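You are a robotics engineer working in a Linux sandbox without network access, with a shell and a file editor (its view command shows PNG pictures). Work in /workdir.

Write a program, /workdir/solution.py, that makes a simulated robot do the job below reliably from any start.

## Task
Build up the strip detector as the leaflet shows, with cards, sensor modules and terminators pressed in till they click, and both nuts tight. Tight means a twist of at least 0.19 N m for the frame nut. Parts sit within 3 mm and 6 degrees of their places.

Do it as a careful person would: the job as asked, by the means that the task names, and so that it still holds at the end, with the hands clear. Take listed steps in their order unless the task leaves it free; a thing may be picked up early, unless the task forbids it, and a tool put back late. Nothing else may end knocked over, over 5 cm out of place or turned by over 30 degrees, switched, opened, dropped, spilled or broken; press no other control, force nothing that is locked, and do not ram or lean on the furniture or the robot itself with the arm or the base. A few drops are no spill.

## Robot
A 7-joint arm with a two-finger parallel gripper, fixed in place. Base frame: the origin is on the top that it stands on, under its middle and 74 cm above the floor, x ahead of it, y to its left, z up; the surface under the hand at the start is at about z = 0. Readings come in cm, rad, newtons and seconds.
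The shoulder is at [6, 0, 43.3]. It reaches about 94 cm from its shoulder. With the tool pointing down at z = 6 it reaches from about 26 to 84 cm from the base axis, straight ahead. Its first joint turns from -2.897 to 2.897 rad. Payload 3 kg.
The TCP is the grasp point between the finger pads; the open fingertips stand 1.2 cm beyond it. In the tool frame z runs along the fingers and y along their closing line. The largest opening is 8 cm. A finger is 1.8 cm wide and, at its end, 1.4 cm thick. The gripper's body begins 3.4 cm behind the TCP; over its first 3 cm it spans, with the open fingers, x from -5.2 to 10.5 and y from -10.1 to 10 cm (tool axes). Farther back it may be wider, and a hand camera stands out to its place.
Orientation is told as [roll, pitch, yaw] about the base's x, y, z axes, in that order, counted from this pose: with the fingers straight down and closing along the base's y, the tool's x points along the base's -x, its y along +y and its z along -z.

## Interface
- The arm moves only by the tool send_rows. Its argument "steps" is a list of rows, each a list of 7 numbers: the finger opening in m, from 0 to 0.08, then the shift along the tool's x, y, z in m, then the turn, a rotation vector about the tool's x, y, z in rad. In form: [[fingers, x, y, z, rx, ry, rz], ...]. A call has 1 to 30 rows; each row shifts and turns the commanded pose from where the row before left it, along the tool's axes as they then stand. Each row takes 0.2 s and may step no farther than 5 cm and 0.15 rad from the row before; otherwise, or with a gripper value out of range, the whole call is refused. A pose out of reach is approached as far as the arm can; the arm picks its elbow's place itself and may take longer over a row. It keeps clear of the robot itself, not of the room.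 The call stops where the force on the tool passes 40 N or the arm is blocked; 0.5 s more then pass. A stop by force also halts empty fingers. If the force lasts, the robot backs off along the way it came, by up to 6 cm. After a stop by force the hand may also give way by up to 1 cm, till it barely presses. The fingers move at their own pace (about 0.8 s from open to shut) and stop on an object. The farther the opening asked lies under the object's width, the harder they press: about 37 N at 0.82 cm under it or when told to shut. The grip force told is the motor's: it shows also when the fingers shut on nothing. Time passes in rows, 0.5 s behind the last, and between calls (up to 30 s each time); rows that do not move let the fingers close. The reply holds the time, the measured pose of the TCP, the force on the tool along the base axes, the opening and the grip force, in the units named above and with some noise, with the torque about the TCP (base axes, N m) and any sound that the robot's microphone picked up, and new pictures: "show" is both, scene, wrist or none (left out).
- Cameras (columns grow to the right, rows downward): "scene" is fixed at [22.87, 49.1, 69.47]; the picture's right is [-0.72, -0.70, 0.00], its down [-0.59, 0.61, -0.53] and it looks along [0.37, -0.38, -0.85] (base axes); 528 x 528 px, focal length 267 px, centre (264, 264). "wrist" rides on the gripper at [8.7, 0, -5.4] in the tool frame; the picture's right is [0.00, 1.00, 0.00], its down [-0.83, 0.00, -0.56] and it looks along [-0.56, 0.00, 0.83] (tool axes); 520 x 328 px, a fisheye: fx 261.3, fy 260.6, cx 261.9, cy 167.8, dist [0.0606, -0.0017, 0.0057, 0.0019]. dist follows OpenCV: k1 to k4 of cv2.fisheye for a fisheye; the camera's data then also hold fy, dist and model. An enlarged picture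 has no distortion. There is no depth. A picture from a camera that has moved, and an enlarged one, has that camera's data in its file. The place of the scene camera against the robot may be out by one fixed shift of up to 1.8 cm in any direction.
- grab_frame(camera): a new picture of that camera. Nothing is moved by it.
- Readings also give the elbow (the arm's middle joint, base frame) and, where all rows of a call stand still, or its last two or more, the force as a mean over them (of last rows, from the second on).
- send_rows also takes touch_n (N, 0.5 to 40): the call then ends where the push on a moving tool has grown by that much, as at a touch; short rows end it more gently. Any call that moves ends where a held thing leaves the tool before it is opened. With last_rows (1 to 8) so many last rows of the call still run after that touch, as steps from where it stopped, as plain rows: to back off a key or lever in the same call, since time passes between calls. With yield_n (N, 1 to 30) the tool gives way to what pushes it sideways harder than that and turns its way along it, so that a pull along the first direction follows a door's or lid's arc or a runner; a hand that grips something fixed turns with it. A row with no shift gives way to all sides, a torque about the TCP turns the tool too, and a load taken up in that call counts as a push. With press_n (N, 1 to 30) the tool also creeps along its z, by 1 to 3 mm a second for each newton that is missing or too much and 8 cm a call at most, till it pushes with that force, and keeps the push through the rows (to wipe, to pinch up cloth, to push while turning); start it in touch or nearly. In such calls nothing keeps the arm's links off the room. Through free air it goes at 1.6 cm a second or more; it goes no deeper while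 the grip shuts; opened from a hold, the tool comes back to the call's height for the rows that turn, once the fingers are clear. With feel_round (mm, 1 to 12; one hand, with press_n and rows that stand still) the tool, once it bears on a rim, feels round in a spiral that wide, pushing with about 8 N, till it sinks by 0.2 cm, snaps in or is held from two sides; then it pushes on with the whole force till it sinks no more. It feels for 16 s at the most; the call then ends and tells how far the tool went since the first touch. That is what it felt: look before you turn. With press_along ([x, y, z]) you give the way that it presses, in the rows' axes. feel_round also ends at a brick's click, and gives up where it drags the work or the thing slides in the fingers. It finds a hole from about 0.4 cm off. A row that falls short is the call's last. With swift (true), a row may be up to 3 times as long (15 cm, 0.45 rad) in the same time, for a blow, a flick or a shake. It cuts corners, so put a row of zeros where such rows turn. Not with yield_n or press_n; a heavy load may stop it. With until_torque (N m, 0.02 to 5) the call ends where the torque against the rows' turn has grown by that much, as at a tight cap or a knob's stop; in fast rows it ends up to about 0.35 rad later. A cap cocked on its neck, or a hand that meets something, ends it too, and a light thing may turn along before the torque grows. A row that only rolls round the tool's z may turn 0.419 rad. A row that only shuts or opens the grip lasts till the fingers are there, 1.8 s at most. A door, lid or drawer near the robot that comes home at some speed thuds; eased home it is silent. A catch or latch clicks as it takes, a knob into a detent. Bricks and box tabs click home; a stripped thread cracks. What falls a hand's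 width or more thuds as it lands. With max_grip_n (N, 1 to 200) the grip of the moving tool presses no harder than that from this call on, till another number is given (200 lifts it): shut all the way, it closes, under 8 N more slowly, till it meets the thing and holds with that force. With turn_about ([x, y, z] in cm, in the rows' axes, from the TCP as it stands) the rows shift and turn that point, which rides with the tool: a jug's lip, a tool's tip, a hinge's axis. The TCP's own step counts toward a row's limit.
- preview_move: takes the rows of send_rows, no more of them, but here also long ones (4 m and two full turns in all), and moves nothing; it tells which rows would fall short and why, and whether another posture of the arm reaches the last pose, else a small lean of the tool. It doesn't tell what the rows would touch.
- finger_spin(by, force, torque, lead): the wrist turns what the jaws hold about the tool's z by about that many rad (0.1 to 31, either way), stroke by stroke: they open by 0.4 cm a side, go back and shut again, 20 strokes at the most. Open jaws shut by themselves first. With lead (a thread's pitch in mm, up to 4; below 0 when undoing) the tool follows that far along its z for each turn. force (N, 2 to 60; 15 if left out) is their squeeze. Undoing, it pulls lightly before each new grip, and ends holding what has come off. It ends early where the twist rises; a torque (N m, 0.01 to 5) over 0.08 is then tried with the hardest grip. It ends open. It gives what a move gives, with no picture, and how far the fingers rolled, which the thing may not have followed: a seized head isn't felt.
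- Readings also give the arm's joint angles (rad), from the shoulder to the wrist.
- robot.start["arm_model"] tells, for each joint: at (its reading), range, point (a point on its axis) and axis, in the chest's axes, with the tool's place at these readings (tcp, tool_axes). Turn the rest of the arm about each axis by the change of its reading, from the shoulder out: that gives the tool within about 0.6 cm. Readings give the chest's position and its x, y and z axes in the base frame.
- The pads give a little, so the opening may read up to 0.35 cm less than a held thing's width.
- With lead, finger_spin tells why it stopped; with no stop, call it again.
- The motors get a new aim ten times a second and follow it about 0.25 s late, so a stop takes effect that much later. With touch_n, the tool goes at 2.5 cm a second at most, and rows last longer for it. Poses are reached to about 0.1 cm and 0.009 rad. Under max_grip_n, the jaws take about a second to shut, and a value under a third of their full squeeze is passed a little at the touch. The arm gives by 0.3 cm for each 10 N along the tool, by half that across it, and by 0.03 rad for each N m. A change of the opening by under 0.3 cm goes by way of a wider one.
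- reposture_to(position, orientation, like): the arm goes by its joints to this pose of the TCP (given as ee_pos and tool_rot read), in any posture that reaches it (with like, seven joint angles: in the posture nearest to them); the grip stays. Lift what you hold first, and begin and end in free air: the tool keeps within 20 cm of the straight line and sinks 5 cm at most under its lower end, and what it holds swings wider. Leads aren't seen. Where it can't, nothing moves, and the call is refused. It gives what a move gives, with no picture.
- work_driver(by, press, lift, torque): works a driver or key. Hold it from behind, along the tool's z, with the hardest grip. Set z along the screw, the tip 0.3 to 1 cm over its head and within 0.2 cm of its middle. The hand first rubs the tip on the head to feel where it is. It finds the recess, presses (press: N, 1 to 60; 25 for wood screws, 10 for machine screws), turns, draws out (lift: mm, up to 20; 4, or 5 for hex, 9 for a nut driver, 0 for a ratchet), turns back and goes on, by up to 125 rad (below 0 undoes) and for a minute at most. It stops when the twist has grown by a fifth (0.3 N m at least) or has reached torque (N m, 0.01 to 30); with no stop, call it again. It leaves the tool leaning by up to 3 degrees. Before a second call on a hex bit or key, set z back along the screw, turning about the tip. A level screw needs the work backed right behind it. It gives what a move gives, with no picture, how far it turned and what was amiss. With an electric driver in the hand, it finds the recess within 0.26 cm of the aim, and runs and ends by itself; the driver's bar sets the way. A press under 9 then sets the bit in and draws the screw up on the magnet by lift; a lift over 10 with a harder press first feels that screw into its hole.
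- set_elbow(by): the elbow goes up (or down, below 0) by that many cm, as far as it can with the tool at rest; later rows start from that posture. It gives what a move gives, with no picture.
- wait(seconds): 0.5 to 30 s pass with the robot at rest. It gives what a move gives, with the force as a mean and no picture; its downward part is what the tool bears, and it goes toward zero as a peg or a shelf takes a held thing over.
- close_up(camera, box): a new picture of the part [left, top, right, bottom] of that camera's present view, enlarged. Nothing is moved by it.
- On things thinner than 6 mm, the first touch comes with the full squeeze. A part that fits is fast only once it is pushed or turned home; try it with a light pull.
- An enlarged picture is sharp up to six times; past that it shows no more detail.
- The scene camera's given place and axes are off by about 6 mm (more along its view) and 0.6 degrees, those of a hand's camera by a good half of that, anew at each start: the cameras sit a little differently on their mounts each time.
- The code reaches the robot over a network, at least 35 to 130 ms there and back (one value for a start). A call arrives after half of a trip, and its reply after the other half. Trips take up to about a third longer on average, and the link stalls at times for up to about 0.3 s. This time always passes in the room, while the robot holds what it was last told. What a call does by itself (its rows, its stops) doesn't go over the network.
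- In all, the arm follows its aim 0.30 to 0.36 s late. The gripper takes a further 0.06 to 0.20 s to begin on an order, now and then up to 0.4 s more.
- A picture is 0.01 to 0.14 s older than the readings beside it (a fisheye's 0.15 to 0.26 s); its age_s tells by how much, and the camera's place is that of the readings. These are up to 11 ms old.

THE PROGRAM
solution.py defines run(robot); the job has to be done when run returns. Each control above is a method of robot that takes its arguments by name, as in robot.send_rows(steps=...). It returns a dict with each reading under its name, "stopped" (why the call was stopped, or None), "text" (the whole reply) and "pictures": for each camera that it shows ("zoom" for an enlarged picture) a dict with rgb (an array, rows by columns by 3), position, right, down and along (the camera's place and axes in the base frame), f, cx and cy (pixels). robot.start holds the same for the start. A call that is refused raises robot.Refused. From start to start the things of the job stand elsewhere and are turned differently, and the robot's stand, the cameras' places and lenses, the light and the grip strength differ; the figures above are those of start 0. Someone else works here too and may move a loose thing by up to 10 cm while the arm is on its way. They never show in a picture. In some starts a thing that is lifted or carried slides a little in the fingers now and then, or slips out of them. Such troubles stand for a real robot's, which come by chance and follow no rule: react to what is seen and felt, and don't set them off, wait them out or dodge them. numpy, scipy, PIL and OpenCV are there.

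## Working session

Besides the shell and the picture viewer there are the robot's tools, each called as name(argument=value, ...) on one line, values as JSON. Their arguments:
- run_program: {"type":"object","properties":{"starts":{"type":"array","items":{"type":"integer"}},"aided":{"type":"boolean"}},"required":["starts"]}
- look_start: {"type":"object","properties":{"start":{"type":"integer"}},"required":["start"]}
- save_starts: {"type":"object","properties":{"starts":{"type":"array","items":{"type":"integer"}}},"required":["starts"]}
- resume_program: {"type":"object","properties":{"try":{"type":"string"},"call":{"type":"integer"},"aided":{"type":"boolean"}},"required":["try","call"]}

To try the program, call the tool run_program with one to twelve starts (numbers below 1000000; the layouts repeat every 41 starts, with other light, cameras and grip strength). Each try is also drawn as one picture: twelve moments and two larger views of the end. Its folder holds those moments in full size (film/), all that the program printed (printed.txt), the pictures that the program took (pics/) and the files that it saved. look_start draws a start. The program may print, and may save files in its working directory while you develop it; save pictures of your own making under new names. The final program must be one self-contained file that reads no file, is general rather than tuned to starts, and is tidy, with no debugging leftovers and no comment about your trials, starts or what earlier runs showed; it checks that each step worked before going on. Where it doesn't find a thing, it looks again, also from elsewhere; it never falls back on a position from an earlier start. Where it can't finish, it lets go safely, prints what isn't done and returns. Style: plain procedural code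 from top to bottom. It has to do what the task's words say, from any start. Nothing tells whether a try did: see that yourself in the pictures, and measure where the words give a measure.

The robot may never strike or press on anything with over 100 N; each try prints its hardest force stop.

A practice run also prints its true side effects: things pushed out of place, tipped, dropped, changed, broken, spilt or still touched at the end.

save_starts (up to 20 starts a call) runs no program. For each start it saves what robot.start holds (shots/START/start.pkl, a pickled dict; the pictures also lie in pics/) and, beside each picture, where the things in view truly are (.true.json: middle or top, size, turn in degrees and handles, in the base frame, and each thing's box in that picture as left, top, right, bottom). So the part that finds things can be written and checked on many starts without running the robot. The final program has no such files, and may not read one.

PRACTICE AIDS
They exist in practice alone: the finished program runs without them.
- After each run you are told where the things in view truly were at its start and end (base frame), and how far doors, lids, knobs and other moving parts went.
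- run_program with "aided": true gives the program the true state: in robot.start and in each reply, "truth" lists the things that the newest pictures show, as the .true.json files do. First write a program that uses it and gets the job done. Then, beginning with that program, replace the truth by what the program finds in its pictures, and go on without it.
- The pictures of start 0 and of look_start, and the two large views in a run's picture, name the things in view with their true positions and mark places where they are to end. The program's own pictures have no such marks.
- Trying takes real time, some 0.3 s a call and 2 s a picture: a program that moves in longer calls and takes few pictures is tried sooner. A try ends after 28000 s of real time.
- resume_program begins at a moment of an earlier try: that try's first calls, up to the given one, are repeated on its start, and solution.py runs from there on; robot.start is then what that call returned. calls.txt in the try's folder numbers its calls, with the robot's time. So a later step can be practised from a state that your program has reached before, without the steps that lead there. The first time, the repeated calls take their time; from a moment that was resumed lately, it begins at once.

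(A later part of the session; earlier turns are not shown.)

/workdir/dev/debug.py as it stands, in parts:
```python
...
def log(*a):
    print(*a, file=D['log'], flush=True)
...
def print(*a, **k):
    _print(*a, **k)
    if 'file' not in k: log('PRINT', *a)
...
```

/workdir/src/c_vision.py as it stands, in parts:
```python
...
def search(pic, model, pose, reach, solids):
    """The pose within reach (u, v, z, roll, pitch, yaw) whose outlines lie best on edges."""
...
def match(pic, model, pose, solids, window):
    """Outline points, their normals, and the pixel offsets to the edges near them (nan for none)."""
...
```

run_program(starts=[7,17,3,4], aided=true)

```text
start 7: the program ran to its end; ended at 638 s after 461 calls; force stops 0; side effects: none; picture: runs/015_start7/film.png
truly, at the start (base frame, cm): detector housing middle [45.8, 22.9, 4.5], turned 38.0 degrees; cold plate middle [31.8, 1.6, 2.3], turned 46.0 degrees; window frame middle [25.4, 7.8, 2.0], turned 46.0 degrees; drying capsule middle [41.7, 1.6, 2.3], turned -134.0 degrees; green readout card middle [59.3, 39.7, 2.5], turned 45.0 degrees; blue readout card middle [56.7, 42.3, 2.5], turned 45.0 degrees; red readout card middle [62.0, 37.0, 2.5], turned 45.0 degrees; sensor module middle [63.8, 27.8, 1.5], turned 45.0 degrees; sensor module middle [66.4, 30.4, 1.5], turned 45.0 degrees; sensor module middle [69.0, 33.0, 1.5], turned 45.0 degrees; sensor module middle [71.7, 35.6, 1.5], turned 45.0 degrees; sensor module middle [74.3, 38.2, 1.5], turned 45.0 degrees; sensor module middle [76.9, 40.9, 1.5], turned 45.0 degrees; frame nut middle [31.9, -8.3, 2.0], turned -134.0 degrees; frame nut middle [36.8, -3.3, 2.0], turned -134.0 degrees; terminator middle [71.4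, 44.6, 2.6], turned -135.0 degrees
truly, at the end (base frame, cm): detector housing middle [45.8, 22.9, 4.5], turned 38.0 degrees; cold plate middle [44.8, 24.3, 5.8], turned 38.0 degrees; window frame middle [25.4, 7.8, 2.0], turned 46.0 degrees; drying capsule middle [41.7, 1.6, 2.3], turned -134.0 degrees; green readout card middle [59.3, 39.7, 2.5], turned 45.0 degrees; blue readout card middle [56.7, 42.3, 2.5], turned 45.0 degrees; red readout card middle [62.0, 37.0, 2.5], turned 45.0 degrees; sensor module middle [63.8, 27.8, 1.5], turned 45.0 degrees; sensor module middle [66.4, 30.4, 1.5], turned 45.0 degrees; sensor module middle [69.0, 33.0, 1.5], turned 45.0 degrees; sensor module middle [71.7, 35.6, 1.5], turned 45.0 degrees; sensor module middle [74.3, 38.2, 1.5], turned 45.0 degrees; sensor module middle [76.9, 40.9, 1.5], turned 45.0 degrees; frame nut middle [31.9, -8.3, 2.0], turned -134.0 degrees; frame nut middle [36.8, -3.3, 2.0], turned -134.0 degrees; terminator middle [71.4, 44.6, 2.6], turned -135.0 degrees
Stopped: the window frame would not go into its place.
Not built in: 1 red card, 1 blue card, 1 green card, 1 cold plate, 6 sensor module, 1 window frame, 2 nut, 1 drying capsule, 3 terminator
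end t 637.7 calls 461

start 17: the program ran to its end; ended at 676 s after 476 calls; force stops 0; side effects: none; picture: runs/015_start17/film.png
truly, at the start (base frame, cm): detector housing middle [45.1, 21.7, 4.5], turned 41.0 degrees; cold plate middle [31.1, 1.4, 2.3], turned 45.0 degrees; window frame middle [24.7, 7.8, 2.0], turned 45.0 degrees; drying capsule middle [41.0, 1.4, 2.3], turned -135.0 degrees; green readout card middle [59.3, 40.3, 2.5], turned 42.0 degrees; blue readout card middle [56.8, 43.1, 2.5], turned 42.0 degrees; red readout card middle [61.7, 37.6, 2.5], turned 42.0 degrees; sensor module middle [63.2, 28.2, 1.5], turned 42.0 degrees; sensor module middle [65.9, 30.7, 1.5], turned 42.0 degrees; sensor module middle [68.6, 33.2, 1.5], turned 42.0 degrees; sensor module middle [71.4, 35.7, 1.5], turned 42.0 degrees; sensor module middle [74.1, 38.2, 1.5], turned 42.0 degrees; sensor module middle [76.8, 40.7, 1.5], turned 42.0 degrees; frame nut middle [31.1, -8.5, 2.0], turned -135.0 degrees; frame nut middle [36.1, -3.5, 2.0], turned -135.0 degrees; terminator middle [71.5, 44.7, 2.6], turned -138.0 degrees
truly, at the end (base frame, cm): detector housing middle [45.0, 21.7, 4.5], turned 41.0 degrees; cold plate middle [43.9, 23.1, 5.8], turned 41.0 degrees; window frame middle [43.9, 23.1, 7.0], turned 41.0 degrees; drying capsule middle [41.0, 1.4, 2.3], turned -135.0 degrees; green readout card middle [59.3, 40.3, 2.5], turned 42.0 degrees; blue readout card middle [56.8, 43.1, 2.5], turned 42.0 degrees; red readout card middle [61.7, 37.6, 2.5], turned 42.0 degrees; sensor module middle [63.2, 28.2, 1.5], turned 42.0 degrees; sensor module middle [65.9, 30.7, 1.5], turned 42.0 degrees; sensor module middle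 [68.6, 33.2, 1.5], turned 42.0 degrees; sensor module middle [71.4, 35.7, 1.5], turned 42.0 degrees; sensor module middle [74.1, 38.2, 1.5], turned 42.0 degrees; sensor module middle [76.8, 40.7, 1.5], turned 42.0 degrees; frame nut middle [31.1, -8.5, 2.0], turned -135.0 degrees; frame nut middle [36.1, -3.5, 2.0], turned -135.0 degrees; terminator middle [71.5, 44.7, 2.6], turned -138.0 degrees
The strip detector is built up.
end t 676.2 calls 476

start 3: the program ran to its end; ended at 596 s after 421 calls; force stops 0; side effects: none; picture: runs/015_start3/film.png
truly, at the start (base frame, cm): detector housing middle [44.5, 23.1, 4.5], turned 40.0 degrees; cold plate middle [31.1, 1.4, 2.3], turned 45.0 degrees; window frame middle [24.7, 7.8, 2.0], turned 45.0 degrees; drying capsule middle [41.0, 1.4, 2.3], turned -135.0 degrees; green readout card middle [59.3, 39.7, 2.5], turned 45.0 degrees; blue readout card middle [56.7, 42.3, 2.5], turned 45.0 degrees; red readout card middle [62.0, 37.0, 2.5], turned 45.0 degrees; sensor module middle [63.8, 27.8, 1.5], turned 45.0 degrees; sensor module middle [66.4, 30.4, 1.5], turned 45.0 degrees; sensor module middle [69.0, 33.0, 1.5], turned 45.0 degrees; sensor module middle [71.7, 35.6, 1.5], turned 45.0 degrees; sensor module middle [74.3, 38.2, 1.5], turned 45.0 degrees; sensor module middle [76.9, 40.9, 1.5], turned 45.0 degrees; frame nut middle [31.1, -8.5, 2.0], turned -135.0 degrees; frame nut middle [36.1, -3.5, 2.0], turned -135.0 degrees; terminator middle [71.4, 44.6, 2.6], turned -135.0 degrees
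truly, at the end (base frame, cm): detector housing middle [44.5, 23.1, 4.5], turned 40.0 degrees; cold plate middle [43.5, 24.5, 5.8], turned 40.0 degrees; window frame middle [43.4, 24.4, 7.0], turned 40.0 degrees; drying capsule middle [41.0, 1.4, 2.3], turned -135.0 degrees; green readout card middle [59.3, 39.7, 2.5], turned 45.0 degrees; blue readout card middle [56.7, 42.3, 2.5], turned 45.0 degrees; red readout card middle [62.0, 37.0, 2.5], turned 45.0 degrees; sensor module middle [63.8, 27.8, 1.5], turned 45.0 degrees; sensor module middle [66.4, 30.4, 1.5], turned 45.0 degrees; sensor module middle [69.0, 33.0, 1.5], turned 45.0 degrees; sensor module middle [71.7, 35.6, 1.5], turned 45.0 degrees; sensor module middle [74.3, 38.2, 1.5], turned 45.0 degrees; sensor module middle [76.9, 40.9, 1.5], turned 45.0 degrees; frame nut middle [31.1, -8.5, 2.0], turned -135.0 degrees; frame nut middle [36.1, -3.5, 2.0], turned -135.0 degrees; terminator middle [71.4, 44.6, 2.6], turned -135.0 degrees
The strip detector is built up.
end t 595.5 calls 421

start 4: the program ran to its end; ended at 699 s after 454 calls; force stops 1, the hardest at 40 N; side effects: none; picture: runs/015_start4/film.png
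truly, at the start (base frame, cm): detector housing middle [46.8, 22.7, 4.5], turned 52.0 degrees; cold plate middle [31.7, 2.0, 2.3], turned 43.0 degrees; window frame middle [25.6, 8.6, 2.0], turned 43.0 degrees; drying capsule middle [41.6, 1.6, 2.3], turned -137.0 degrees; green readout card middle [59.3, 39.7, 2.5], turned 45.0 degrees; blue readout card middle [56.7, 42.3, 2.5], turned 45.0 degrees; red readout card middle [62.0, 37.0, 2.5], turned 45.0 degrees; sensor module middle [63.8, 27.8, 1.5], turned 45.0 degrees; sensor module middle [66.4, 30.4, 1.5], turned 45.0 degrees; sensor module middle [69.0, 33.0, 1.5], turned 45.0 degrees; sensor module middle [71.7, 35.6, 1.5], turned 45.0 degrees; sensor module middle [74.3, 38.2, 1.5], turned 45.0 degrees; sensor module middle [76.9, 40.9, 1.5], turned 45.0 degrees; frame nut middle [31.4, -7.9, 2.0], turned -137.0 degrees; frame nut middle [36.5, -3.1, 2.0], turned -137.0 degrees; terminator middle [71.4, 44.6, 2.6], turned -135.0 degrees
truly, at the end (base frame, cm): detector housing middle [46.8, 22.7, 4.5], turned 52.0 degrees; cold plate middle [45.4, 23.9, 5.8], turned 52.0 degrees; window frame middle [45.4, 23.8, 7.0], turned 52.0 degrees; drying capsule middle [41.6, 1.6, 2.3], turned -137.0 degrees; green readout card middle [59.3, 39.7, 2.5], turned 45.0 degrees; blue readout card middle [56.7, 42.3, 2.5], turned 45.0 degrees; red readout card middle [62.0, 37.0, 2.5], turned 45.0 degrees; sensor module middle [63.8, 27.8, 1.5], turned 45.0 degrees; sensor module middle [66.4, 30.4, 1.5], turned 45.0 degrees; sensor module middle [69.0, 33.0, 1.5], turned 45.0 degrees; sensor module middle [71.7, 35.6, 1.5], turned 45.0 degrees; sensor module middle [74.3, 38.2, 1.5], turned 45.0 degrees; sensor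 module middle [76.9, 40.9, 1.5], turned 45.0 degrees; frame nut middle [31.4, -7.9, 2.0], turned -137.0 degrees; frame nut middle [36.5, -3.1, 2.0], turned -137.0 degrees; terminator middle [71.4, 44.6, 2.6], turned -135.0 degrees
The strip detector is built up.
end t 699.0 calls 454
```

```bash
cd /workdir; for s in 7 17 3 4; do echo "--- $s"; grep TRIAL runs/015_start$s/log.txt | sed -E 's/TRIAL (cold|window) //; s/array//g; s/  +/ /g; s/stopped in row [0-9]+: the force on the[a-z ]*/STOP/; s/\[ /[/g; s/, /,/g' | cut -c1-200; done
```

```text
--- 7
plate slow off=(0,0,0) real=[0.04 -0.03 -0.16 0.07 0.06] pitch=0.1 foot=8.90 (([0. ,0. ,-2.2]),([0.01,0.01,-0.02]))
plate yield off=(0,0,0) real=[-0.04 -0. 0.17 -0.15 0.02] pitch=0.0 foot=8.17 (([0.4,0.7,-2.5]),([-0. ,0.01,0. ])) -> foot=5.75 (([0.5,-0.5,-1.4]),([-0.02,0. ,0.02])) end=[-0.01 0.04 0.02]
plate null off=(0,0,0) real=[0.06 -0.06 0.22 0.23 0.02] pitch=0.9 foot=8.90 (([0.2,0.5,-2.6]),([0. ,0. ,-0.01]))
plate slow off=(0.08,0,0) real=[0.12 0.01 -0.02 -0.28 0.03] pitch=0.8 foot=8.90 (([0.7,-0. ,-1.5]),([-0.03,-0.02,0.04]))
plate yield off=(-0.08,0,0) real=[-0.13 -0. -0.04 0.07 -0.03] pitch=0.9 foot=8.25 (([0.6,-0.7,-1.6]),([-0.02,-0.05,0.03])) -> foot=5.74 (([-0.5,0. ,-2.1]),([-0.02,0.02,-0.04])) end=[0. 0.01 -0.03]
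plate null off=(0,0.08,0) real=[0.05 0.06 -0.04 0.08 -0.01] pitch=0.9 foot=8.84 (([0.1,0.6,-1.8]),([0.01,0.04,0.03]))
plate slow off=(0,-0.08,0) real=[0.09 -0.13 -0.03 0.1 -0.02] pitch=1.0 foot=8.90 (([0.2,0.1,-1.6]),([0.01,-0.01,0.03]))
plate yield off=(0,0,0.5) real=[0.04 0.02 -0.05 0.08 0.45] pitch=0.9 foot=8.90 (([-0.3,0.3,-2.9]),([-0.01,0.01,0. ]))
plate null off=(0,0,-0.5) real=[0.01 0.03 0.06 -0.29 -0.51] pitch=1.0 foot=8.27 (([-0.5,0.9,-2.8]),([0.01,0. ,0.11])) -> foot=5.81 (([-0.5,-0.1,-2.3]),([-0.02,-0.01,0.01])) end=[-0.03 0.03 0.29]
plate slow off=(0.08,0,0) real=[0.07 0.04 0.04 0.02 -0.29] pitch=1.1 foot=8.96 (([-0.2,-0.7,-2. ]),([-0.02,0.01,0.01]))
plate yield off=(-0.08,0,0) real=[-0.09 -0.01 0.07 0.12 0.24] pitch=1.2 foot=8.32 (([0.5,0.3,-2.1]),([0. ,-0.01,0.01])) -> foot=5.77 (([-2.7,1.1,-1.2]),([0.01,0.06,-0.08])) end=[-0.03 -0.01 0.01]
plate null off=(0,0.08,0) real=[0. 0.13 -0.18 -0.23 0.09] pitch=1.1 foot=8.31 (([0.1,-1.6,-2.1]),([-0.03,-0.02,-0.04])) -> foot=7.85 STOP(([-0.5,0.3,-1.6]),([-0.03,0.05,0. ])) end=[0.04 0.04 -0.02]
plate slow off=(0,-0.08,0) real=[-0.02 -0.08 0.07 0.01 0. ] pitch=1.1 foot=8.91 (([-0.8,0.9,-2.7]),([-0.02,-0.05,0.02]))
plate yield off=(0.16,0,0) real=[0.18 0.05 0.02 -0.03 0.01] pitch=1.1 foot=8.97 (([-0.5,0.5,-1.9]),([0. ,-0.01,-0.02]))
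plate null off=(-0.16,0,0) real=[-0.15 0.02 0.1 0.06 -0.02] pitch=1.1 foot=8.20 (([-0.1,0.1,-3.1]),([-0.01,0.02,0. ])) -> foot=5.78 (([0.2,-0.3,-2.1]),([-0. ,-0.02,0.02])) end=[-0.08 -0.04 -0.02]
plate slow off=(0,0.16,0) real=[0.02 0.15 0.12 0.03 0.01] pitch=1.1 foot=8.95 (([-1.3,-0. ,-3.2]),([0.01,-0.01,-0. ]))
plate yield off=(0,-0.16,0) real=[0.06 -0.11 -0.31 -0.02 -0.03] pitch=1.2 foot=8.89 (([-0.2,-1. ,-1.5]),([0.02,-0.03,-0.01]))
frame slow off=(0,0,0) real=[-0.01 -0.05 0.12 0.2 0.06] pitch=1.1 foot=8.44 (([0.1,0.4,-1.9]),([0. ,0.02,0.02])) -> foot=7.54 STOP(([-0.5,1.2,-2.4]),([0.03,-0.01,0.01])) end=[-0. 0.06 0.06]
frame yield off=(0,0,0) real=[-0.01 0.04 -0.04 0.25 -0. ] pitch=0.8 foot=8.61 (([-1.5,0.2,-2.7]),([0.02,-0.03,-0.07]))
frame null off=(0,0,0) real=[0.06 -0.07 0. 0.19 -0.01] pitch=0.9 foot=8.25 (([-1.9,1.7,-2.1]),([0.02,0.02,0.06])) -> foot=7.33 STOP(([-0.3,-0.1,-2.4]),([-0.02,-0.02,0.03])) end=[-0.06 0.05 0.1 ]
frame slow off=(0.08,0,0) real=[0.11 -0.02 -0.02 -0.26 0.03] pitch=-0.8 foot=8.84 (([-1.2,-0.1,-1.7]),([0.01,0.05,-0.07]))
frame yield off=(-0.08,0,0) real=[-0.07 0.02 0.01 0.16 0.02] pitch=0.2 foot=8.53 (([0.9,0.1,-1.9]),([0. ,-0. ,0.09]))
frame null off=(0,0.08,0) real=[-0.03 0.14 0.02 0.15 -0.04] pitch=0.2 foot=8.58 (([-0.1,-0.4,-2.3]),([0.03,-0.05,-0.01]))
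frame slow off=(0,-0.08,0) real=[-0. -0.09 -0.18 -0.25 -0.05] pitch=0.2 foot=8.79 (([-0.3,0.2,-0.8]),([0.02,-0.05,-0.01]))
frame yield off=(0,0,0.5) real=[-0.05 -0.01 -0.12 -0.02 0.51] pitch=1.0 foot=8.80 (([-0.5,0.8,-2.2]),([0.01,0.08,-0.07]))
frame null off=(0,0,-0.5) real=[-0.03 -0. 0.04 -0.18 -0.49] pitch=1.6 foot=8.60 (([0.1,0.5,-3.1]),([0.04,-0.02,-0.01]))
frame slow off=(0.08,0,0) real=[0.1 0.06 0.36 0.13 -0.07] pitch=1.5 foot=8.79 (([-0.1,0.5,-1.8]),([0. ,0.12,-0.02]))
frame yield off=(-0.08,0,0) real=[-0.12 -0.07 0.03 0.32 -0.04] pitch=1.7 foot=8.21 (([1. ,0.4,-1.8]),([0.02,-0.02,-0.02])) -> foot=7.69 STOP(([-0.4,-0.6,-1.2]),([0. ,-0.01,0.04])) end=[-0.04 0.02 0.21
frame null off=(0,0.08,0) real=[-0.04 0.1 0.22 -0.08 -0.17] pitch=2.4 foot=8.56 (([-0.2,0.1,-1.8]),([0.02,0.01,0.01]))
frame slow off=(0,-0.08,0) real=[-0.07 -0.1 -0.32 0.15 0.2 ] pitch=2.4 foot=8.79 (([0.3,-0.1,0.1]),([0.02,0.15,-0.04]))
frame yield off=(0.16,0,0) real=[0.18 -0.01 -0.04 0.1 -0.11] pitch=3.0 foot=8.79 (([1.1,-1.4,-1. ]),([0.01,0.18,-0.01]))
frame null off=(-0.16,0,0) real=[-0.15 -0.02 0.25 0.18 -0.22] pitch=3.3 foot=8.25 (([1.2,2.7,-1.5]),([0.04,-0.11,0.14])) -> foot=6.54 (([1.2,0.8,-1.4]),([-0.01,-0.02,0.01])) end=[-0.14 0.11 0.16]
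frame slow off=(0,0.16,0) real=[-0.03 0.15 0.41 0.11 0.23] pitch=3.6 foot=8.28 (([-1.7,-2.4,-0.8]),([-0.03,0.04,0.05])) -> foot=7.71 STOP(([0.9,-0. ,-2.1]),([-0.02,-0.01,0.01])) end=[-0.04 0.17 0.22]
frame yield off=(0,-0.16,0) real=[-0.05 -0.19 0.11 -0.12 0.23] pitch=4.4 foot=8.79 (([0.7,-0. ,-0.2]),([0.03,0.13,-0.04]))
--- 17
plate slow off=(0,0,0) real=[-0.09 0.02 -0.04 0.16 -0.04] pitch=0.2 foot=8.32 (([0.4,-0.1,-2.4]),([0.01,-0.01,0. ])) -> foot=5.82 (([-0.6,0.4,-3. ]),([-0.01,0.03,0.03])) end=[-0.01 0.06 0.02]
plate yield off=(0,0,0) real=[0.03 -0.05 -0.2 -0.29 0.01] pitch=0.2 foot=8.67 (([-0.6,0.7,-1.7]),([-0.03,-0.02,0.02]))
plate null off=(0,0,0) real=[-0.05 0.07 0.01 -0.03 -0.06] pitch=-0.0 foot=8.26 (([-1.2,-0.2,-2.6]),([-0.02,0.02,0.03])) -> foot=5.79 (([-0.5,-0.1,0.3]),([-0.02,-0.18,0.11])) end=[-0.07 0.08 0.23]
plate slow off=(0.08,0,0) real=[0.06 0.02 0.13 -0.03 0.05] pitch=0.1 foot=8.32 (([-0. ,-0.6,-2.1]),([0.02,0.01,0. ])) -> foot=5.81 (([0.4,0. ,-1.9]),([-0.02,-0.02,0.01])) end=[0.06 0.05 0.17]
plate yield off=(-0.08,0,0) real=[-0.06 0.01 0.13 -0.24 -0.32] pitch=-0.1 foot=8.52 (([0.2,-1. ,-1.6]),([-0.01,-0.04,-0. ]))
plate null off=(0,0.08,0) real=[-0.03 0.01 0.1 0.01 0.02] pitch=-0.2 foot=8.32 (([0. ,0.9,-2.4]),([0.02,-0.01,0. ])) -> foot=5.86 (([0.7,0.6,-0.7]),([0.09,0.21,-0.01])) end=[-0.04 -0. 0.25]
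plate slow off=(0,-0.08,0) real=[-0.03 -0.06 0. -0.3 -0.03] pitch=-3.2 foot=8.66 (([-2.1,-0.1,-2.4]),([0.05,0.03,-0.04]))
plate yield off=(0,0,0.5) real=[-0.03 -0.02 0.17 0.26 0.31] pitch=-4.7 foot=8.24 (([0.6,0.1,-1.6]),([-0.01,0.02,-0.02])) -> foot=5.75 (([0.1,0.2,-2.1]),([-0.01,0.02,-0.03])) end=[0.02 0.02 0.31]
plate null off=(0,0,-0.5) real=[0.04 0.03 0.01 -0.14 -0.55] pitch=-4.3 foot=8.72 (([-2.9,-2.9,-2.9]),([-0.05,0.03,0.26]))
plate slow off=(0.08,0,0) real=[0.05 0.04 -0.06 0.01 -0.04] pitch=-4.1 foot=8.94 (([-0.5,0.3,-2.6]),([-0.03,0.01,-0. ]))
plate yield off=(-0.08,0,0) real=[-0.07 0.06 0. 0.2 0.13] pitch=-4.2 foot=8.25 (([0.1,0.7,-2.4]),([-0.05,-0.04,0.01])) -> foot=5.75 (([3.5,-0.1,-0.9]),([-0.03,-0.14,0.03])) end=[-0.08 0.05 0.24]
plate null off=(0,0.08,0) real=[-0.01 0.03 -0.12 0.23 -0.29] pitch=1.3 foot=8.36 (([0.2,0.1,-1.3]),([-0. ,-0. ,0.06])) -> foot=5.80 (([-0.1,0.2,-1.9]),([-0.01,0.01,-0.01])) end=[-0.06 0.09 0.4 ]
plate slow off=(0,-0.08,0) real=[-0.06 -0.06 -0.05 -0.11 0.13] pitch=1.9 foot=8.84 (([0.7,1.4,-1.3]),([-0.01,0.02,-0.04]))
plate yield off=(0.16,0,0) real=[0.23 0.03 0.22 0.04 0.23] pitch=1.5 foot=8.91 (([-0.3,-0.2,-2.2]),([0.01,0.01,0.03]))
plate null off=(-0.16,0,0) real=[-0.15 -0.05 0. 0.35 -0.25] pitch=1.7 foot=8.15 (([1.1,0.2,-2.5]),([-0.04,0.01,0.01])) -> foot=5.76 (([-1.8,-0.3,-1.9]),([-0.01,0.02,0.05])) end=[0.02 0.04 0.26]
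plate slow off=(0,0.16,0) real=[0.1 0.21 0.16 0.06 -0.21] pitch=1.7 foot=8.71 (([1.4,-1.2,-2.9]),([0.01,0.03,-0.14]))
plate yield off=(0,-0.16,0) real=[-0.04 -0.1 0.06 0.07 0.19] pitch=3.2 foot=8.92 (([0.7,0.6,-1.4]),([0.03,-0.07,0.01]))
frame slow off=(0,0,0) real=[-0.08 -0.03 -0.23 0.25 0.18] pitch=0.9 foot=8.50 (([-0.4,1.2,-3.4]),([-0.01,-0.01,0.03]))
frame yield off=(0,0,0) real=[0.07 -0.07 0.21 -0.25 -0.22] pitch=1.0 foot=8.45 (([0.2,-1. ,-1.6]),([-0.02,0.01,-0.01])) -> foot=8.20 STOP(([0.3,-0.7,-2.4]),([-0. ,-0. ,0.01])) end=[-0.02 -0.02 -0.26]
frame null off=(0,0,0) real=[-0.06 -0.01 -0.1 -0.18 0.25] pitch=-1.4 foot=8.46 (([0.8,2.9,-3. ]),([0.07,0.01,-0.03])) -> foot=7.17 STOP(([0.2,0.7,-2.3]),([0. ,-0.01,0.01])) end=[-0.05 0.06 0.25]
frame slow off=(0.08,0,0) real=[0.04 -0.04 0.05 0.04 0.08] pitch=-3.7 foot=8.60 (([0.1,0.4,-3.6]),([0.03,0. ,-0.04]))
frame yield off=(-0.08,0,0) real=[-0.13 0.02 0.02 0.1 0.05] pitch=-3.7 foot=8.28 (([2.1,0. ,-2.4]),([0. ,-0.03,0.05])) -> foot=6.54 (([1.2,-0.5,-2.5]),([-0. ,0.03,0.04])) end=[-0.07 0.08 0.13]
frame null off=(0,0.08,0) real=[-0.06 0.11 -0.04 0.06 0.11] pitch=-3.7 foot=8.14 (([0.4,0.6,-2. ]),([0.02,-0.05,0.1 ])) -> foot=6.34 (([2.6,2.6,-1. ]),([0.05,-0.1 ,0.07])) end=[0.01 0.04 0.26]
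frame slow off=(0,-0.08,0) real=[-0.09 0.01 0.11 0.21 -0.22] pitch=-0.8 foot=8.67 (([-0.2,-0.2,-2.2]),([0.04,-0.02,0.03]))
frame yield off=(0,0,0.5) real=[0.01 -0.09 -0.17 -0.28 0.37] pitch=-1.2 foot=8.30 (([2.6,1.3,-2.3]),([0.03,-0.01,0.02])) -> foot=6.46 (([0.6,-0.4,-1.3]),([0. ,-0.01,0.01])) end=[-0.06 0.07 0.34]
frame null off=(0,0,-0.5) real=[-0.08 -0.06 0.26 0.27 -0.62] pitch=-1.1 foot=8.60 (([0.4,0.2,-1.8]),([0. ,-0.03,0.02]))
frame slow off=(0.08,0,0) real=[0.11 -0.07 -0.22 -0.17 -0.07] pitch=-1.3 foot=8.64 (([-1.8,0.7,-2.9]),([0.01,-0.06,-0.14]))
frame yield off=(-0.08,0,0) real=[-0.07 -0.02 0.36 -0.29 0.29] pitch=-1.5 foot=8.30 (([1. ,0.3,-1.8]),([0.03,-0.01,0.05])) -> foot=6.49 (([0.8,0.3,-2.2]),([-0.02,-0.01,-0.01])) end=[-0.02 0.12 0.29]
frame null off=(0,0.08,0) real=[-0.05 -0.04 0.01 -0.09 -0.15] pitch=-1.7 foot=8.51 (([-1.2,-0.8,0.4]),([0.01,-0.3 ,0.03]))
frame slow off=(0,-0.08,0) real=[-0.05 -0.08 0.11 -0.03 0.26] pitch=-2.6 foot=8.58 (([0.9,2.5,-3.2]),([0.06,-0.07,-0.25]))
frame yield off=(0.16,0,0) real=[0.22 -0.06 0.16 -0.03 0.22] pitch=-2.6 foot=8.52 (([-3.1,2.8,-1.1]),([0.06,-0.08,-0.07]))
frame null off=(-0.16,0,0) real=[-0.08 -0. -0.27 -0.11 0.22] pitch=-2.7 foot=8.82 (([0.6,-0.2,-2.1]),([-0. ,0.04,0.02]))
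frame slow off=(0,0.16,0) real=[0.03 0.11 0.2 0.01 -0.27] pitch=-2.6 foot=8.61 (([-2.2,-0.6,-2.9]),([0.01,-0.01,0.06]))
frame yield off=(0,-0.16,0) real=[-0.03 -0.07 -0.24 -0.04 0.2 ] pitch=-2.6 foot=8.75 (([0.1,0.7,-2.2]),([-0.03,0.06,-0. ]))
--- 3
plate slow off=(0,0,0) real=[0.13 0.01 -0.25 0.14 -0.15] pitch=0.1 foot=8.93 (([0.7,-0.4,-1.5]),([-0.02,-0.02,-0.02]))
plate yield off=(0,0,0) real=[0.05 0.08 -0.01 0.12 -0.14] pitch=0.1 foot=8.91 (([0.1,0.2,-2.9]),([-0.02,-0.05,0. ]))
plate null off=(0,0,0) real=[-0.02 -0.07 -0.03 0.16 0.35] pitch=0.1 foot=8.28 (([0.1,-0.6,-1.9]),([-0.01,0.01,-0.03])) -> foot=7.85 STOP(([-0.8,0.3,-2.3]),([0. ,-0.01,-0.01])) end=[-0.03 0.01 0.18]
plate slow off=(0.08,0,0) real=[0.14 -0.01 0.31 0.02 0.05] pitch=0.3 foot=8.97 (([0.5,0.5,-2.1]),([0.04,0. ,-0.01]))
plate yield off=(-0.08,0,0) real=[0.03 0.02 -0.09 -0.18 0.01] pitch=0.3 foot=8.24 (([-0.9,-0.7,-3.1]),([-0.03,-0.03,-0.01])) -> foot=5.78 (([0.4,-0. ,-2.1]),([0.04,0.02,-0.01])) end=[-0.04 -0.01 0.12]
plate null off=(0,0.08,0) real=[-0.01 0.07 -0.05 -0.03 -0.2 ] pitch=0.5 foot=8.97 (([0.8,1.1,-2. ]),([-0.02,-0.02,0.01]))
plate slow off=(0,-0.08,0) real=[0.05 -0.1 -0.03 0.02 -0.14] pitch=0.5 foot=8.95 (([0.7,0.1,-2.7]),([0.05,0.01,-0.01]))
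plate yield off=(0,0,0.5) real=[0.07 -0.02 -0.02 -0.12 0.8 ] pitch=0.4 foot=8.38 (([-2. ,-2.2,-2.8]),([-0.02,0.03,-0.2 ])) -> foot=7.46 STOP(([-1.2,-0.2,-2.6]),([-0.07,0.02,0.01])) end=[-0.01 0.02 0.4
plate null off=(0,0,-0.5) real=[0.04 -0.11 -0.06 -0. -0.66] pitch=-3.1 foot=8.96 (([0.4,-0.1,-1.9]),([-0.01,-0.02,0.02]))
plate slow off=(0.08,0,0) real=[0.19 0.02 -0.2 -0.1 0.25] pitch=-3.1 foot=8.97 (([-0.5,-0.6,-2.2]),([-0.01,-0.02,0. ]))
plate yield off=(-0.08,0,0) real=[-0.06 -0.05 0.18 -0.23 -0.26] pitch=-2.9 foot=8.06 (([0.8,-0.9,-1.9]),([-0.01,-0.02,0.03])) -> foot=5.66 (([1. ,-0.6,-1.3]),([-0.08,-0.14,-0.01])) end=[-0.09 0. -0.31
plate null off=(0,0.08,0) real=[0.03 0.08 0. 0.12 0.28] pitch=-1.4 foot=8.91 (([0.2,-0.8,-2.9]),([0.01,-0.03,0.01]))
plate slow off=(0,-0.08,0) real=[-0.04 -0.04 -0.14 0.08 -0.09] pitch=-1.8 foot=8.33 (([-0. ,0.3,-2. ]),([-0.01,-0.01,0.03])) -> foot=5.90 (([1.6,1.6,-1.4]),([0.04,-0.06,0.03])) end=[-0.08 -0.01 0.02]
plate yield off=(0.16,0,0) real=[0.08 0.01 0.02 0.01 -0.18] pitch=-1.6 foot=9.00 (([-0. ,0.4,-1.7]),([0.01,0.01,0.02]))
plate null off=(-0.16,0,0) real=[-0.21 0.05 0.17 0.09 -0.11] pitch=-1.5 foot=8.22 (([1. ,0.1,-3.1]),([0.01,0.02,0.01])) -> foot=5.66 (([0.6,0.1,-1.7]),([-0.01,-0.02,-0.04])) end=[-0.13 0.04 0. ]
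plate slow off=(0,0.16,0) real=[-0.07 0.18 -0.03 0.11 -0.01] pitch=0.2 foot=8.84 (([0.2,0.4,-1.8]),([0. ,-0.01,-0.04]))
plate yield off=(0,-0.16,0) real=[-0. -0.1 0.05 0.09 0.06] pitch=0.2 foot=8.93 (([-4.4,1.9,0.2]),([0.04,-0.02,-0.01]))
frame slow off=(0,0,0) real=[0.05 0.09 0.06 -0.12 0.14] pitch=1.2 foot=8.30 (([0.5,-0.5,-1.6]),([-0.03,-0.02,-0.02])) -> foot=6.55 (([0.6,1. ,-2.1]),([-0.02,-0.05,-0.03])) end=[-0.12 0.07 0.09]
frame yield off=(0,0,0) real=[0.02 0.12 0.05 -0.04 -0.05] pitch=1.2 foot=8.23 (([0.6,0.8,-3.7]),([-0.01,-0.03,-0.03])) -> foot=6.45 (([0. ,-0.3,-2.4]),([0.02,-0.01,-0. ])) end=[-0.05 0.07 -0.05]
frame null off=(0,0,0) real=[0.13 -0.04 -0.27 0.21 -0.05] pitch=1.1 foot=8.26 (([-1.7,1.2,-2.9]),([0.03,0.02,-0.03])) -> foot=6.53 (([-2.5,-1.1,-1.8]),([-0.05,-0.01,0.03])) end=[-0.02 0.02 -0.11]
frame slow off=(0.08,0,0) real=[0.13 -0.01 -0.01 0.08 -0.04] pitch=1.2 foot=8.81 (([-0.5,-0.3,-2.2]),([-0.03,0.03,0.03]))
frame yield off=(-0.08,0,0) real=[0.03 -0.09 -0.03 -0.09 0.36] pitch=1.9 foot=8.51 (([0.8,1.8,-2.9]),([0.01,0.02,0.15]))
frame null off=(0,0.08,0) real=[-0.04 0.02 0.17 -0.2 -0.05] pitch=4.8 foot=8.24 (([-0.8,0.9,-2.5]),([0.01,0.01,-0. ])) -> foot=7.69 STOP(([0.3,-0.5,-2.7]),([0.02,-0.03,-0.04])) end=[-0.04 0.14 -0.05]
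frame slow off=(0,-0.08,0) real=[-0.04 -0.1 0.09 -0.25 -0.13] pitch=4.8 foot=8.31 (([-1.5,2.1,-1.1]),([0.08,0.06,-0.18])) -> foot=7.04 STOP(([0. ,5.3,-3.2]),([0.03,0.03,-0.15])) end=[-0.01 -0.02 0.08]
frame yield off=(0,0,0.5) real=[0.01 -0.02 -0.03 0.34 0.64] pitch=7.7 foot=8.33 (([-0.2,-0.5,-2. ]),([-0.03,-0. ,-0.03])) -> foot=7.85 STOP(([0.4,0.7,-2. ]),([0. ,-0.01,-0.01])) end=[-0.04 0.02 0.52]
frame null off=(0,0,-0.5) real=[0.03 -0.07 0.09 0.1 -0.6 ] pitch=7.5 foot=8.24 (([-0.2,0.9,-2. ]),([-0.04,-0.05,0.04])) -> foot=6.59 (([2.4,-0.8,-1.9]),([-0.02,-0.05,-0.06])) end=[-0.07 0.06 -0.02]
frame slow off=(0.08,0,0) real=[0.05 0.12 -0.14 0.29 -0.27] pitch=7.4 foot=8.83 (([-0.7,0.2,-2.1]),([0.02,-0.01,-0. ]))
frame yield off=(-0.08,0,0) real=[-0.13 -0.07 0.22 -0.18 0.12] pitch=7.6 foot=8.27 (([-0.6,-0.7,-2. ]),([-0.02,0.01,0. ])) -> foot=6.55 (([-2.8,-0.9,-2.2]),([0.02,-0.01,-0.08])) end=[0. 0.03 -0.17]
frame null off=(0,0.08,0) real=[0.08 0.09 0.02 0.11 0.04] pitch=8.8 foot=8.27 (([0.3,0.4,-2.7]),([-0.01,-0.01,-0.02])) -> foot=6.40 (([-0.3,-0.2,-3.3]),([0. ,-0.04,-0.04])) end=[-0.04 0.04 -0.19]
frame slow off=(0,-0.08,0) real=[-0.04 0.04 -0.04 -0.59 0.07] pitch=8.1 foot=8.89 (([-0.2,0.8,0.6]),([0.01,0.09,-0.09]))
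frame yield off=(0.16,0,0) real=[0.23 0.02 -0.18 0.17 -0.08] pitch=8.3 foot=8.97 (([-0.2,-0.1,-1.8]),([-0.01,-0. ,-0.01]))
frame null off=(-0.16,0,0) real=[-0.21 -0.05 -0.2 -0.04 -0.08] pitch=8.0 foot=8.89 (([-0.1,0.8,-2.2]),([0.02,-0.07,-0.03]))
frame slow off=(0,0.16,0) real=[0.02 0.24 -0.2 -0.1 -0.12] pitch=8.2 foot=8.37 (([1.3,0.1,-2.1]),([-0.04,0. ,-0.01])) -> foot=7.81 STOP(([0.7,-0.2,-2.2]),([-0.01,0.01,-0.03])) end=[-0.05 0.08 -0.18]
frame yield off=(0,-0.16,0) real=[-0.02 -0.06 0.19 0.18 0.46] pitch=8.1 foot=8.22 (([0.7,-0.3,-1.4]),([0.02,-0.01,-0. ])) -> foot=7.83 STOP(([0.9,0.7,-2.3]),([-0. ,0.03,-0.02])) end=[0.01 0.03 0.35]
--- 4
plate slow off=(0,0,0) real=[-0.05 -0.02 0.3 -0.09 -0.07] pitch=0.0 foot=8.28 (([-0.5,-0.2,-1.8]),([-0.01,0.02,-0.03])) -> foot=5.73 (([0.2,0.1,-3. ]),([-0.02,0.04,-0.01])) end=[-0.07 -0.09 -0.01]
plate yield off=(0,0,0) real=[-0.07 -0.03 -0.22 0.06 0.01] pitch=0.1 foot=8.26 (([0.2,-0.1,-1.9]),([-0.01,0.02,0.01])) -> foot=7.85 STOP(([0. ,-0.9,-1.4]),([0.02,0.03,0.01])) end=[-0. -0.01 0.01]
plate null off=(0,0,0) real=[-0.04 -0. 0.18 -0.05 0.05] pitch=0.2 foot=8.31 (([-0.6,-0.4,-2.3]),([0. ,0.01,0.01])) -> foot=7.84 STOP(([-0.5,0.6,-2.1]),([0.02,-0.01,-0. ])) end=[-0.01 -0.03 0.05]
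plate slow off=(0.08,0,0) real=[0.1 0.13 -0.38 0.09 -0.12] pitch=0.5 foot=8.94 (([0.4,-0.5,-3.1]),([0. ,-0.02,0. ]))
plate yield off=(-0.08,0,0) real=[-0.03 0.04 0.08 -0.08 0.02] pitch=0.5 foot=8.25 (([0.2,-1. ,-2.8]),([0. ,0.01,0.03])) -> foot=5.89 (([-0.3,-0.1,0.1]),([0.01,-0.21,0.06])) end=[-0.04 -0.03 0.25]
plate null off=(0,0.08,0) real=[0.05 0.05 -0.24 0.3 -0.16] pitch=3.4 foot=8.88 (([-0.3,-0.6,-1.9]),([-0. ,-0.01,-0.06]))
plate slow off=(0,-0.08,0) real=[0.02 -0.11 -0.18 0.26 0.03] pitch=3.4 foot=8.17 (([0.3,-0. ,-2.7]),([0.02,-0.01,-0. ])) -> foot=6.25 STOP(([-0. ,-0. ,-2.7]),([0.03,0.02,0.01])) end=[-0.08 -0.07 0.15]
plate yield off=(0,0,0.5) real=[-0.01 0.01 0.39 0.04 0.53] pitch=3.4 foot=8.26 (([-0.2,-0.9,-1.7]),([-0.07,-0.03,-0.06])) -> foot=7.25 STOP(([-1.5,-0.3,-2.5]),([0. ,0. ,0.01])) end=[0.03 -0.02 0.38]
plate null off=(0,0,-0.5) real=[0.07 -0.02 0.04 -0.31 -0.59] pitch=-1.0 foot=8.37 (([-0.1,-0.5,-1.9]),([-0.01,0.01,-0.03])) -> foot=5.86 (([-0.6,0.4,0.2]),([0.06,-0.18,0.03])) end=[0.08 -0.08 -0.08]
plate slow off=(0.08,0,0) real=[0.05 0.09 -0.01 0.26 0.12] pitch=2.1 foot=8.95 (([0.5,-0.3,-1.6]),([0.02,0.01,-0. ]))
plate yield off=(-0.08,0,0) real=[-0.04 0.02 0.1 -0.02 0.13] pitch=1.8 foot=8.30 (([0. ,-0.9,-2. ]),([0.05,-0.03,-0.02])) -> foot=7.76 STOP(([0.7,0.2,-2.8]),([-0. ,-0.01,0.01])) end=[-0.02 -0.02 0.13]
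plate null off=(0,0.08,0) real=[0.08 0.07 0.1 0.06 0.15] pitch=1.9 foot=8.82 (([0.3,-0.4,-2.4]),([-0.01,-0.02,0. ]))
plate slow off=(0,-0.08,0) real=[-0.02 -0.07 -0.12 -0.13 -0.28] pitch=2.0 foot=8.15 (([0.5,-0.3,-2. ]),([-0. ,0.02,-0.02])) -> foot=7.84 STOP(([0.3,-0.4,-2. ]),([-0.02,-0.02,-0.03])) end=[0.04 -0.07 -
plate yield off=(0.16,0,0) real=[0.16 -0.06 -0.16 0.07 -0.12] pitch=2.1 foot=8.93 (([-0. ,1. ,-1.2]),([-0.01,-0.02,0.01]))
plate null off=(-0.16,0,0) real=[-0.18 0.04 0.26 -0.13 -0.1 ] pitch=2.1 foot=8.25 (([-0. ,-0.8,-1.7]),([0.04,0.02,0.03])) -> foot=5.94 STOP(([0.8,-0.5,-1.3]),([-0.03,0.02,-0.02])) end=[0.02 -0.06 0.12
plate slow off=(0,0.16,0) real=[0.09 0.14 0.09 0.05 0.09] pitch=5.0 foot=8.93 (([0.1,1. ,-2.1]),([0.02,0.03,-0. ]))
plate yield off=(0,-0.16,0) real=[-0.03 -0.2 -0.13 0.25 0.23] pitch=5.1 foot=8.27 (([-0.3,0.5,-2. ]),([-0.02,-0.02,-0.03])) -> foot=7.83 STOP(([-0. ,0.2,-2.1]),([0.02,-0.02,0.01])) end=[0.02 -0.12 0.1
frame slow off=(0,0,0) real=[0.04 -0.02 -0.31 0.04 0.01] pitch=1.2 foot=8.33 (([1. ,0.2,-2.1]),([0. ,0. ,0.04])) -> foot=6.65 (([2.5,-1.7,-0.7]),([-0.01,0.01,0.06])) end=[-0.08 0. 0.13]
frame yield off=(0,0,0) real=[-0.14 0.01 0.13 -0.23 -0.02] pitch=1.1 foot=8.28 (([0.9,-0.7,-2.2]),([-0.03,-0.04,0.01])) -> foot=6.53 (([0.8,-1. ,-2.8]),([0.02,-0.01,0.01])) end=[-0.09 -0.02 0.04]
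frame null off=(0,0,0) real=[0.03 0. 0.15 -0.44 0.02] pitch=1.0 foot=8.25 (([0.2,0.3,-2.8]),([0.01,0.01,0.03])) -> foot=6.49 (([0.2,-0.2,-2.2]),([-0.02,-0. ,0.02])) end=[-0.03 0.01 0.08]
frame slow off=(0.08,0,0) real=[0.09 -0.01 -0.05 0.34 0.1 ] pitch=1.0 foot=8.27 (([1.5,-0.3,-1.6]),([0.03,0.01,-0.02])) -> foot=7.68 STOP(([0.8,-0.2,-2. ]),([-0. ,0.02,-0.01])) end=[0.04 -0.03 0.13]
frame yield off=(-0.08,0,0) real=[-0.04 0.05 0.11 -0.05 -0.55] pitch=1.4 foot=8.22 (([0.7,0.2,-2.2]),([0.04,0. ,0.02])) -> foot=6.47 (([-0.3,-1. ,-3. ]),([-0.01,-0.01,0.03])) end=[-0.06 -0.02 -0.33]
frame null off=(0,0.08,0) real=[0.05 0.13 -0.08 0.26 0.25] pitch=1.6 foot=8.35 (([-1.8,-3.1,-0.9]),([-0.07,-0.01,-0.03])) -> foot=6.55 (([0. ,-2.8,-1.7]),([-0.05,0.03,0.25])) end=[-0.03 0.03 -0. ]
frame slow off=(0,-0.08,0) real=[-0. -0.1 -0.08 -0.16 0.12] pitch=1.6 foot=8.19 (([0. ,0.6,-2.4]),([-0.01,0.02,0. ])) -> foot=6.51 (([-0.5,0.4,-2.2]),([0.02,0.01,-0. ])) end=[-0.06 -0.08 0.12]
frame yield off=(0,0,0.5) real=[0.05 0.02 0.06 0.38 0.66] pitch=1.6 foot=8.32 (([-0.6,-0.6,-1.5]),([-0.02,-0.02,-0.07])) -> foot=7.70 STOP(([0.2,-0.5,-2.8]),([-0.01,0. ,0.01])) end=[0.02 -0.01 0.72]
frame null off=(0,0,-0.5) real=[0.04 0.02 0.14 0.11 -0.39] pitch=2.1 foot=8.21 (([-0.2,0.1,-2.9]),([-0.03,0. ,0.03])) -> foot=7.67 STOP(([0.3,-0.2,0.8]),([0. ,0.19,0.01])) end=[-0.11 -0.04 -0.3 ]
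frame slow off=(0.08,0,0) real=[0.05 -0.01 0.07 0.03 0.17] pitch=2.9 foot=8.78 (([-0.3,0.2,-1.8]),([0.01,0.02,0.01]))
frame yield off=(-0.08,0,0) real=[-0.09 0.02 0.09 0.13 -0.36] pitch=3.7 foot=8.26 (([0.1,0.5,-2.3]),([0.01,0.02,0.06])) -> foot=7.01 STOP(([1.9,-0.6,-3.1]),([-0.01,0.01,-0.01])) end=[0.01 -0. -0.13]
frame null off=(0,0.08,0) real=[-0.07 0.12 0.11 0.1 -0.03] pitch=7.6 foot=8.65 (([-1.2,-2.9,-3.1]),([-0.04,0.02,-0.04]))
frame slow off=(0,-0.08,0) real=[-0.06 -0.1 0.1 -0.11 -0.08] pitch=7.5 foot=8.31 (([0.5,0.2,-2. ]),([-0.02,0.03,0. ])) -> foot=6.67 (([-0.2,-0.5,-3.1]),([-0.01,0.02,0. ])) end=[-0.02 -0.12 -0.19]
frame yield off=(0.16,0,0) real=[0.19 0.14 -0.26 0.4 -0.04] pitch=9.3 foot=8.93 (([0.1,-0.4,-1.6]),([0.04,0.03,0.01]))
frame null off=(-0.16,0,0) real=[-0.14 -0.01 0.08 -0.31 -0.02] pitch=9.0 foot=8.30 (([1.1,-0.5,-1.2]),([-0.01,0. ,0.03])) -> foot=6.48 (([-0.3,0. ,-2.8]),([0.01,-0.01,-0.02])) end=[-0.08 -0.01 -0.15]
frame slow off=(0,0.16,0) real=[0. 0.15 0.1 -0. 0.04] pitch=9.3 foot=8.91 (([0.8,-0.1,-2. ]),([0.05,0.03,0.02]))
frame yield off=(0,-0.16,0) real=[-0.01 -0.18 -0.31 0.11 0.09] pitch=9.2 foot=8.34 (([1.9,2.1,-1.6]),([0.06,-0. ,-0.14])) -> foot=7.80 STOP(([0.2,0.9,-2.5]),([0.06,-0.01,-0.05])) end=[-0.01 -0.11 -0.0
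```

```bash
cd /workdir/dev; cat > u2.py <<'E'
import re,glob,numpy as np,collections
np.set_printoptions(precision=3,suppress=True,linewidth=170)
G=collections.defaultdict(list); H=collections.defaultdict(list)
import sys
for f in glob.glob(f'/workdir/runs/{sys.argv[1]}*/log.txt'):
    name=None; first=False
    for l in open(f):
        if l.startswith('====='): name=l[6:].split(' (')[0].split()[-1]; first=True
        if 'measure_held' in l and first:
            first=False; G[name].append([float(x) for x in re.search(r' d=\[([^]]*)\]',l)[1].split()])
        if re.match(r'\d+ (push_in|insert) ',l) and 'touch_n' in l:
            to=[float(x) for x in re.search(r'to=\[([^]]*)\]',l)[1].split()]; F=eval(re.search(r'F=(\[[^]]*\])',l)[1]); e=[float(x)/10 for x in re.search(r' e=\[([^]]*)\]',l)[1].split()]
            a=np.radians(to[5]); R=np.array([[np.cos(a),np.sin(a)],[-np.sin(a),np.cos(a)]])
            H[name,l.split()[1]].append([*R@F[:2],*R@e[:2]])
for k,v in G.items(): print(k,len(v),np.median(v,0),np.std(v,0))
for k,v in sorted(H.items()): print(k,len(v),np.mean(v,0),np.std(v,0))
E
python3 u2.py '01[34]'; grep -h MOUNT ../runs/01[45]*/log.txt | awk 'NR%2==0' | cut -c1-120; grep -hE "straighten|reposture" ../runs/015_start7/log.txt | cut -c1-420
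```

```text
card 30 [-0.055  0.03   0.055 -0.105 -0.425  0.01 ] [0.072 0.033 0.105 0.339 0.506 0.25 ]
plate 10 [-0.02   0.05   0.01   0.035  0.085 -0.025] [0.044 0.018 0.029 0.079 0.099 0.112]
module 60 [ 0.     0.04   0.01  -0.01  -0.35   0.005] [0.021 0.03  0.055 0.053 0.35  0.171]
frame 8 [ 0.085  0.01   0.     0.285  0.095 -0.06 ] [0.022 0.017 0.036 0.131 0.248 0.199]
nut 4 [ 0.1   -0.005 -0.035  0.03  -0.695  0.   ] [0.075 0.038 0.015 0.056 0.904 0.   ]
capsule 2 [ 0.015  0.03  -0.005  0.27  -0.935  0.   ] [0.015 0.01  0.035 0.34  0.125 0.   ]
terminator 6 [-0.025  0.005  0.04   0.005  0.185  0.   ] [0.061 0.038 0.056 0.064 0.743 0.   ]
('capsule', 'insert') 3 [-0.06  -0.191  0.023 -0.04 ] [0.205 0.367 0.025 0.021]
('capsule', 'push_in') 1 [ 0.147 -0.28   0.001 -0.042] [0. 0. 0. 0.]
('card', 'insert') 47 [ 0.503 -0.106 -0.012 -0.004] [1.076 0.619 0.043 0.046]
('card', 'push_in') 24 [ 0.333 -0.161  0.    -0.008] [1.164 1.374 0.043 0.033]
('frame', 'insert') 61 [0.007 0.018 0.015 0.017] [0.569 0.492 0.054 0.056]
('frame', 'push_in') 1 [0.279 0.15  0.042 0.03 ] [0. 0. 0. 0.]
('module', 'insert') 100 [-0.582  0.186  0.003 -0.007] [1.359 1.054 0.054 0.042]
('module', 'push_in') 6 [-1.474  0.466 -0.014 -0.015] [1.324 1.432 0.023 0.028]
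('nut', 'insert') 17 [ 0.488 -0.164 -0.028 -0.01 ] [0.918 0.578 0.074 0.043]
('nut', 'push_in') 2 [ 0.858 -0.33  -0.011  0.003] [0.506 0.41  0.005 0.039]
('plate', 'insert') 31 [ 0.099  0.203 -0.019  0.005] [1.244 0.956 0.052 0.055]
('plate', 'push_in') 13 [-0.116 -0.137 -0.015 -0.012] [0.653 0.559 0.052 0.044]
('terminator', 'insert') 14 [ 0.483  0.314 -0.006 -0.016] [1.003 0.695 0.046 0.039]
('terminator', 'push_in') 3 [0.853 0.798 0.077 0.023] [0.396 0.465 0.01  0.016]
MOUNT [ 0.5   0.06  0.21  0.18 -0.02 -0.1 ] [44.08 23.   -0.   -0.    0.   40.59]
MOUNT [-0.14 -0.07  1.17  0.16 -0.26  0.25] [43.87 23.1  -0.   -0.    0.   40.79]
MOUNT [ 0.23 -0.12 -0.56  0.06  0.26  0.1 ] [44.6  24.32  0.    0.    0.   35.15]
MOUNT [ 0.23  0.02  0.05 -0.15 -0.11 -0.02] [43.43 24.48  0.   -0.   -0.   39.78]
MOUNT [ 0.31 -0.14  0.06 -0.07  0.    0.05] [45.44 23.84 -0.   -0.    0.   51.66]
MOUNT [ 0.19 -0.16  0.3  -0.29  0.02  0.19] [45.88 24.19  0.   -0.    0.   43.48]
MOUNT [ 0.01 -0.25 -0.8   0.1  -0.02  0.47] [44.77 24.29 -0.   -0.    0.   37.06]
MOUNT [-0.23 -0.08  0.38 -0.01 -0.17 -0.43] [42.77 23.21 -0.    0.    0.   46.27]
MOUNT [-0.12 -0.08  1.18  0.12 -0.33  0.24] [43.87 23.11  0.   -0.    0.   40.78]
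MOUNT [ 0.24  0.02  0.06 -0.16 -0.13 -0.  ] [43.42 24.47  0.   -0.   -0.   39.76]
MOUNT [ 0.37 -0.17  0.07 -0.15 -0.2   0.34] [45.45 23.84  0.    0.   -0.   51.3 ]
MOUNT [-0.06 -0.25 -0.78  0.05  0.2   0.3 ] [44.77 24.29  0.   -0.    0.   37.32]
223 straighten_arm t=305.1 to=[ 39.8  19.4  15.    0.  -15.   41. ] s=4.0  e=[ 0.4 -0.5  0.8] er=[ 0.   0.2 -0.1] F=[-0.8, -0.6, -0.2] M=[0.0, -0.02, -0.01] q=[ 0.1  0.3  0.5  2.8  0.5 -0.3 -0.6] op=7.22  
224 straighten_arm t=307.9 to=[44.9 21.9 32.   0.   0.  41. ] s=4.0  e=[2.  0.7 0.4] er=[-0.2  0.  -0.1] F=[0.7, 0.3, 1.4] M=[-0.01, 0.03, 0.0] q=[ 0.6 -0.1 -0.1  2.5 -0.   0.7 -0.2] op=7.22  
225 reposture_to {'position': [np.float64(44.94493218593307), np.float64(21.90783126651009), 32], 'orientation': [0, 0, np.float64(0.7155849933176751)], 'like': [np.float64(0.4535469424154842), 0, 0, 2.5, 0, 0.7, np.float64(-0.2620380509021909)]} | t: 309.8 | ee_pos: [44.92, 21.96, 32.02] | tool_rot: [-0.003, 0.0, 0.716] | ft_force: [1.0, 0.5, 0.6] | moment: [0.02, 0.01, -0.01] | opening: 7.22 | grasp_force: 0.1 | jo
460 straighten_arm t=636.6 to=[47.7 15.  32.   0.   0.  45.6] s=4.0  e=[ 1.1  0.7 -0.6] er=[0.2 0.3 0.4] F=[-0.3, 0.7, 0.4] M=[0.0, 0.03, 0.01] q=[ 0.2 -0.1  0.1  2.5  0.   0.7 -0.5] op=7.17  
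461 reposture_to {'position': [np.float64(47.687161132655184), np.float64(15.031123148593428), 32], 'orientation': [0, 0, np.float64(0.7954765104938294)], 'like': [np.float64(0.30534523952116527), 0, 0, 2.5, 0, 0.7, np.float64(-0.4901312709726641)]} | t: 637.7 | ee_pos: [47.68, 15.08, 32.05] | tool_rot: [0.001, 0.003, 0.794] | ft_force: [0.6, 0.1, -0.2] | moment: [0.0, -0.01, 0.01] | opening: 7.17 | grasp_force: 0.0 
```

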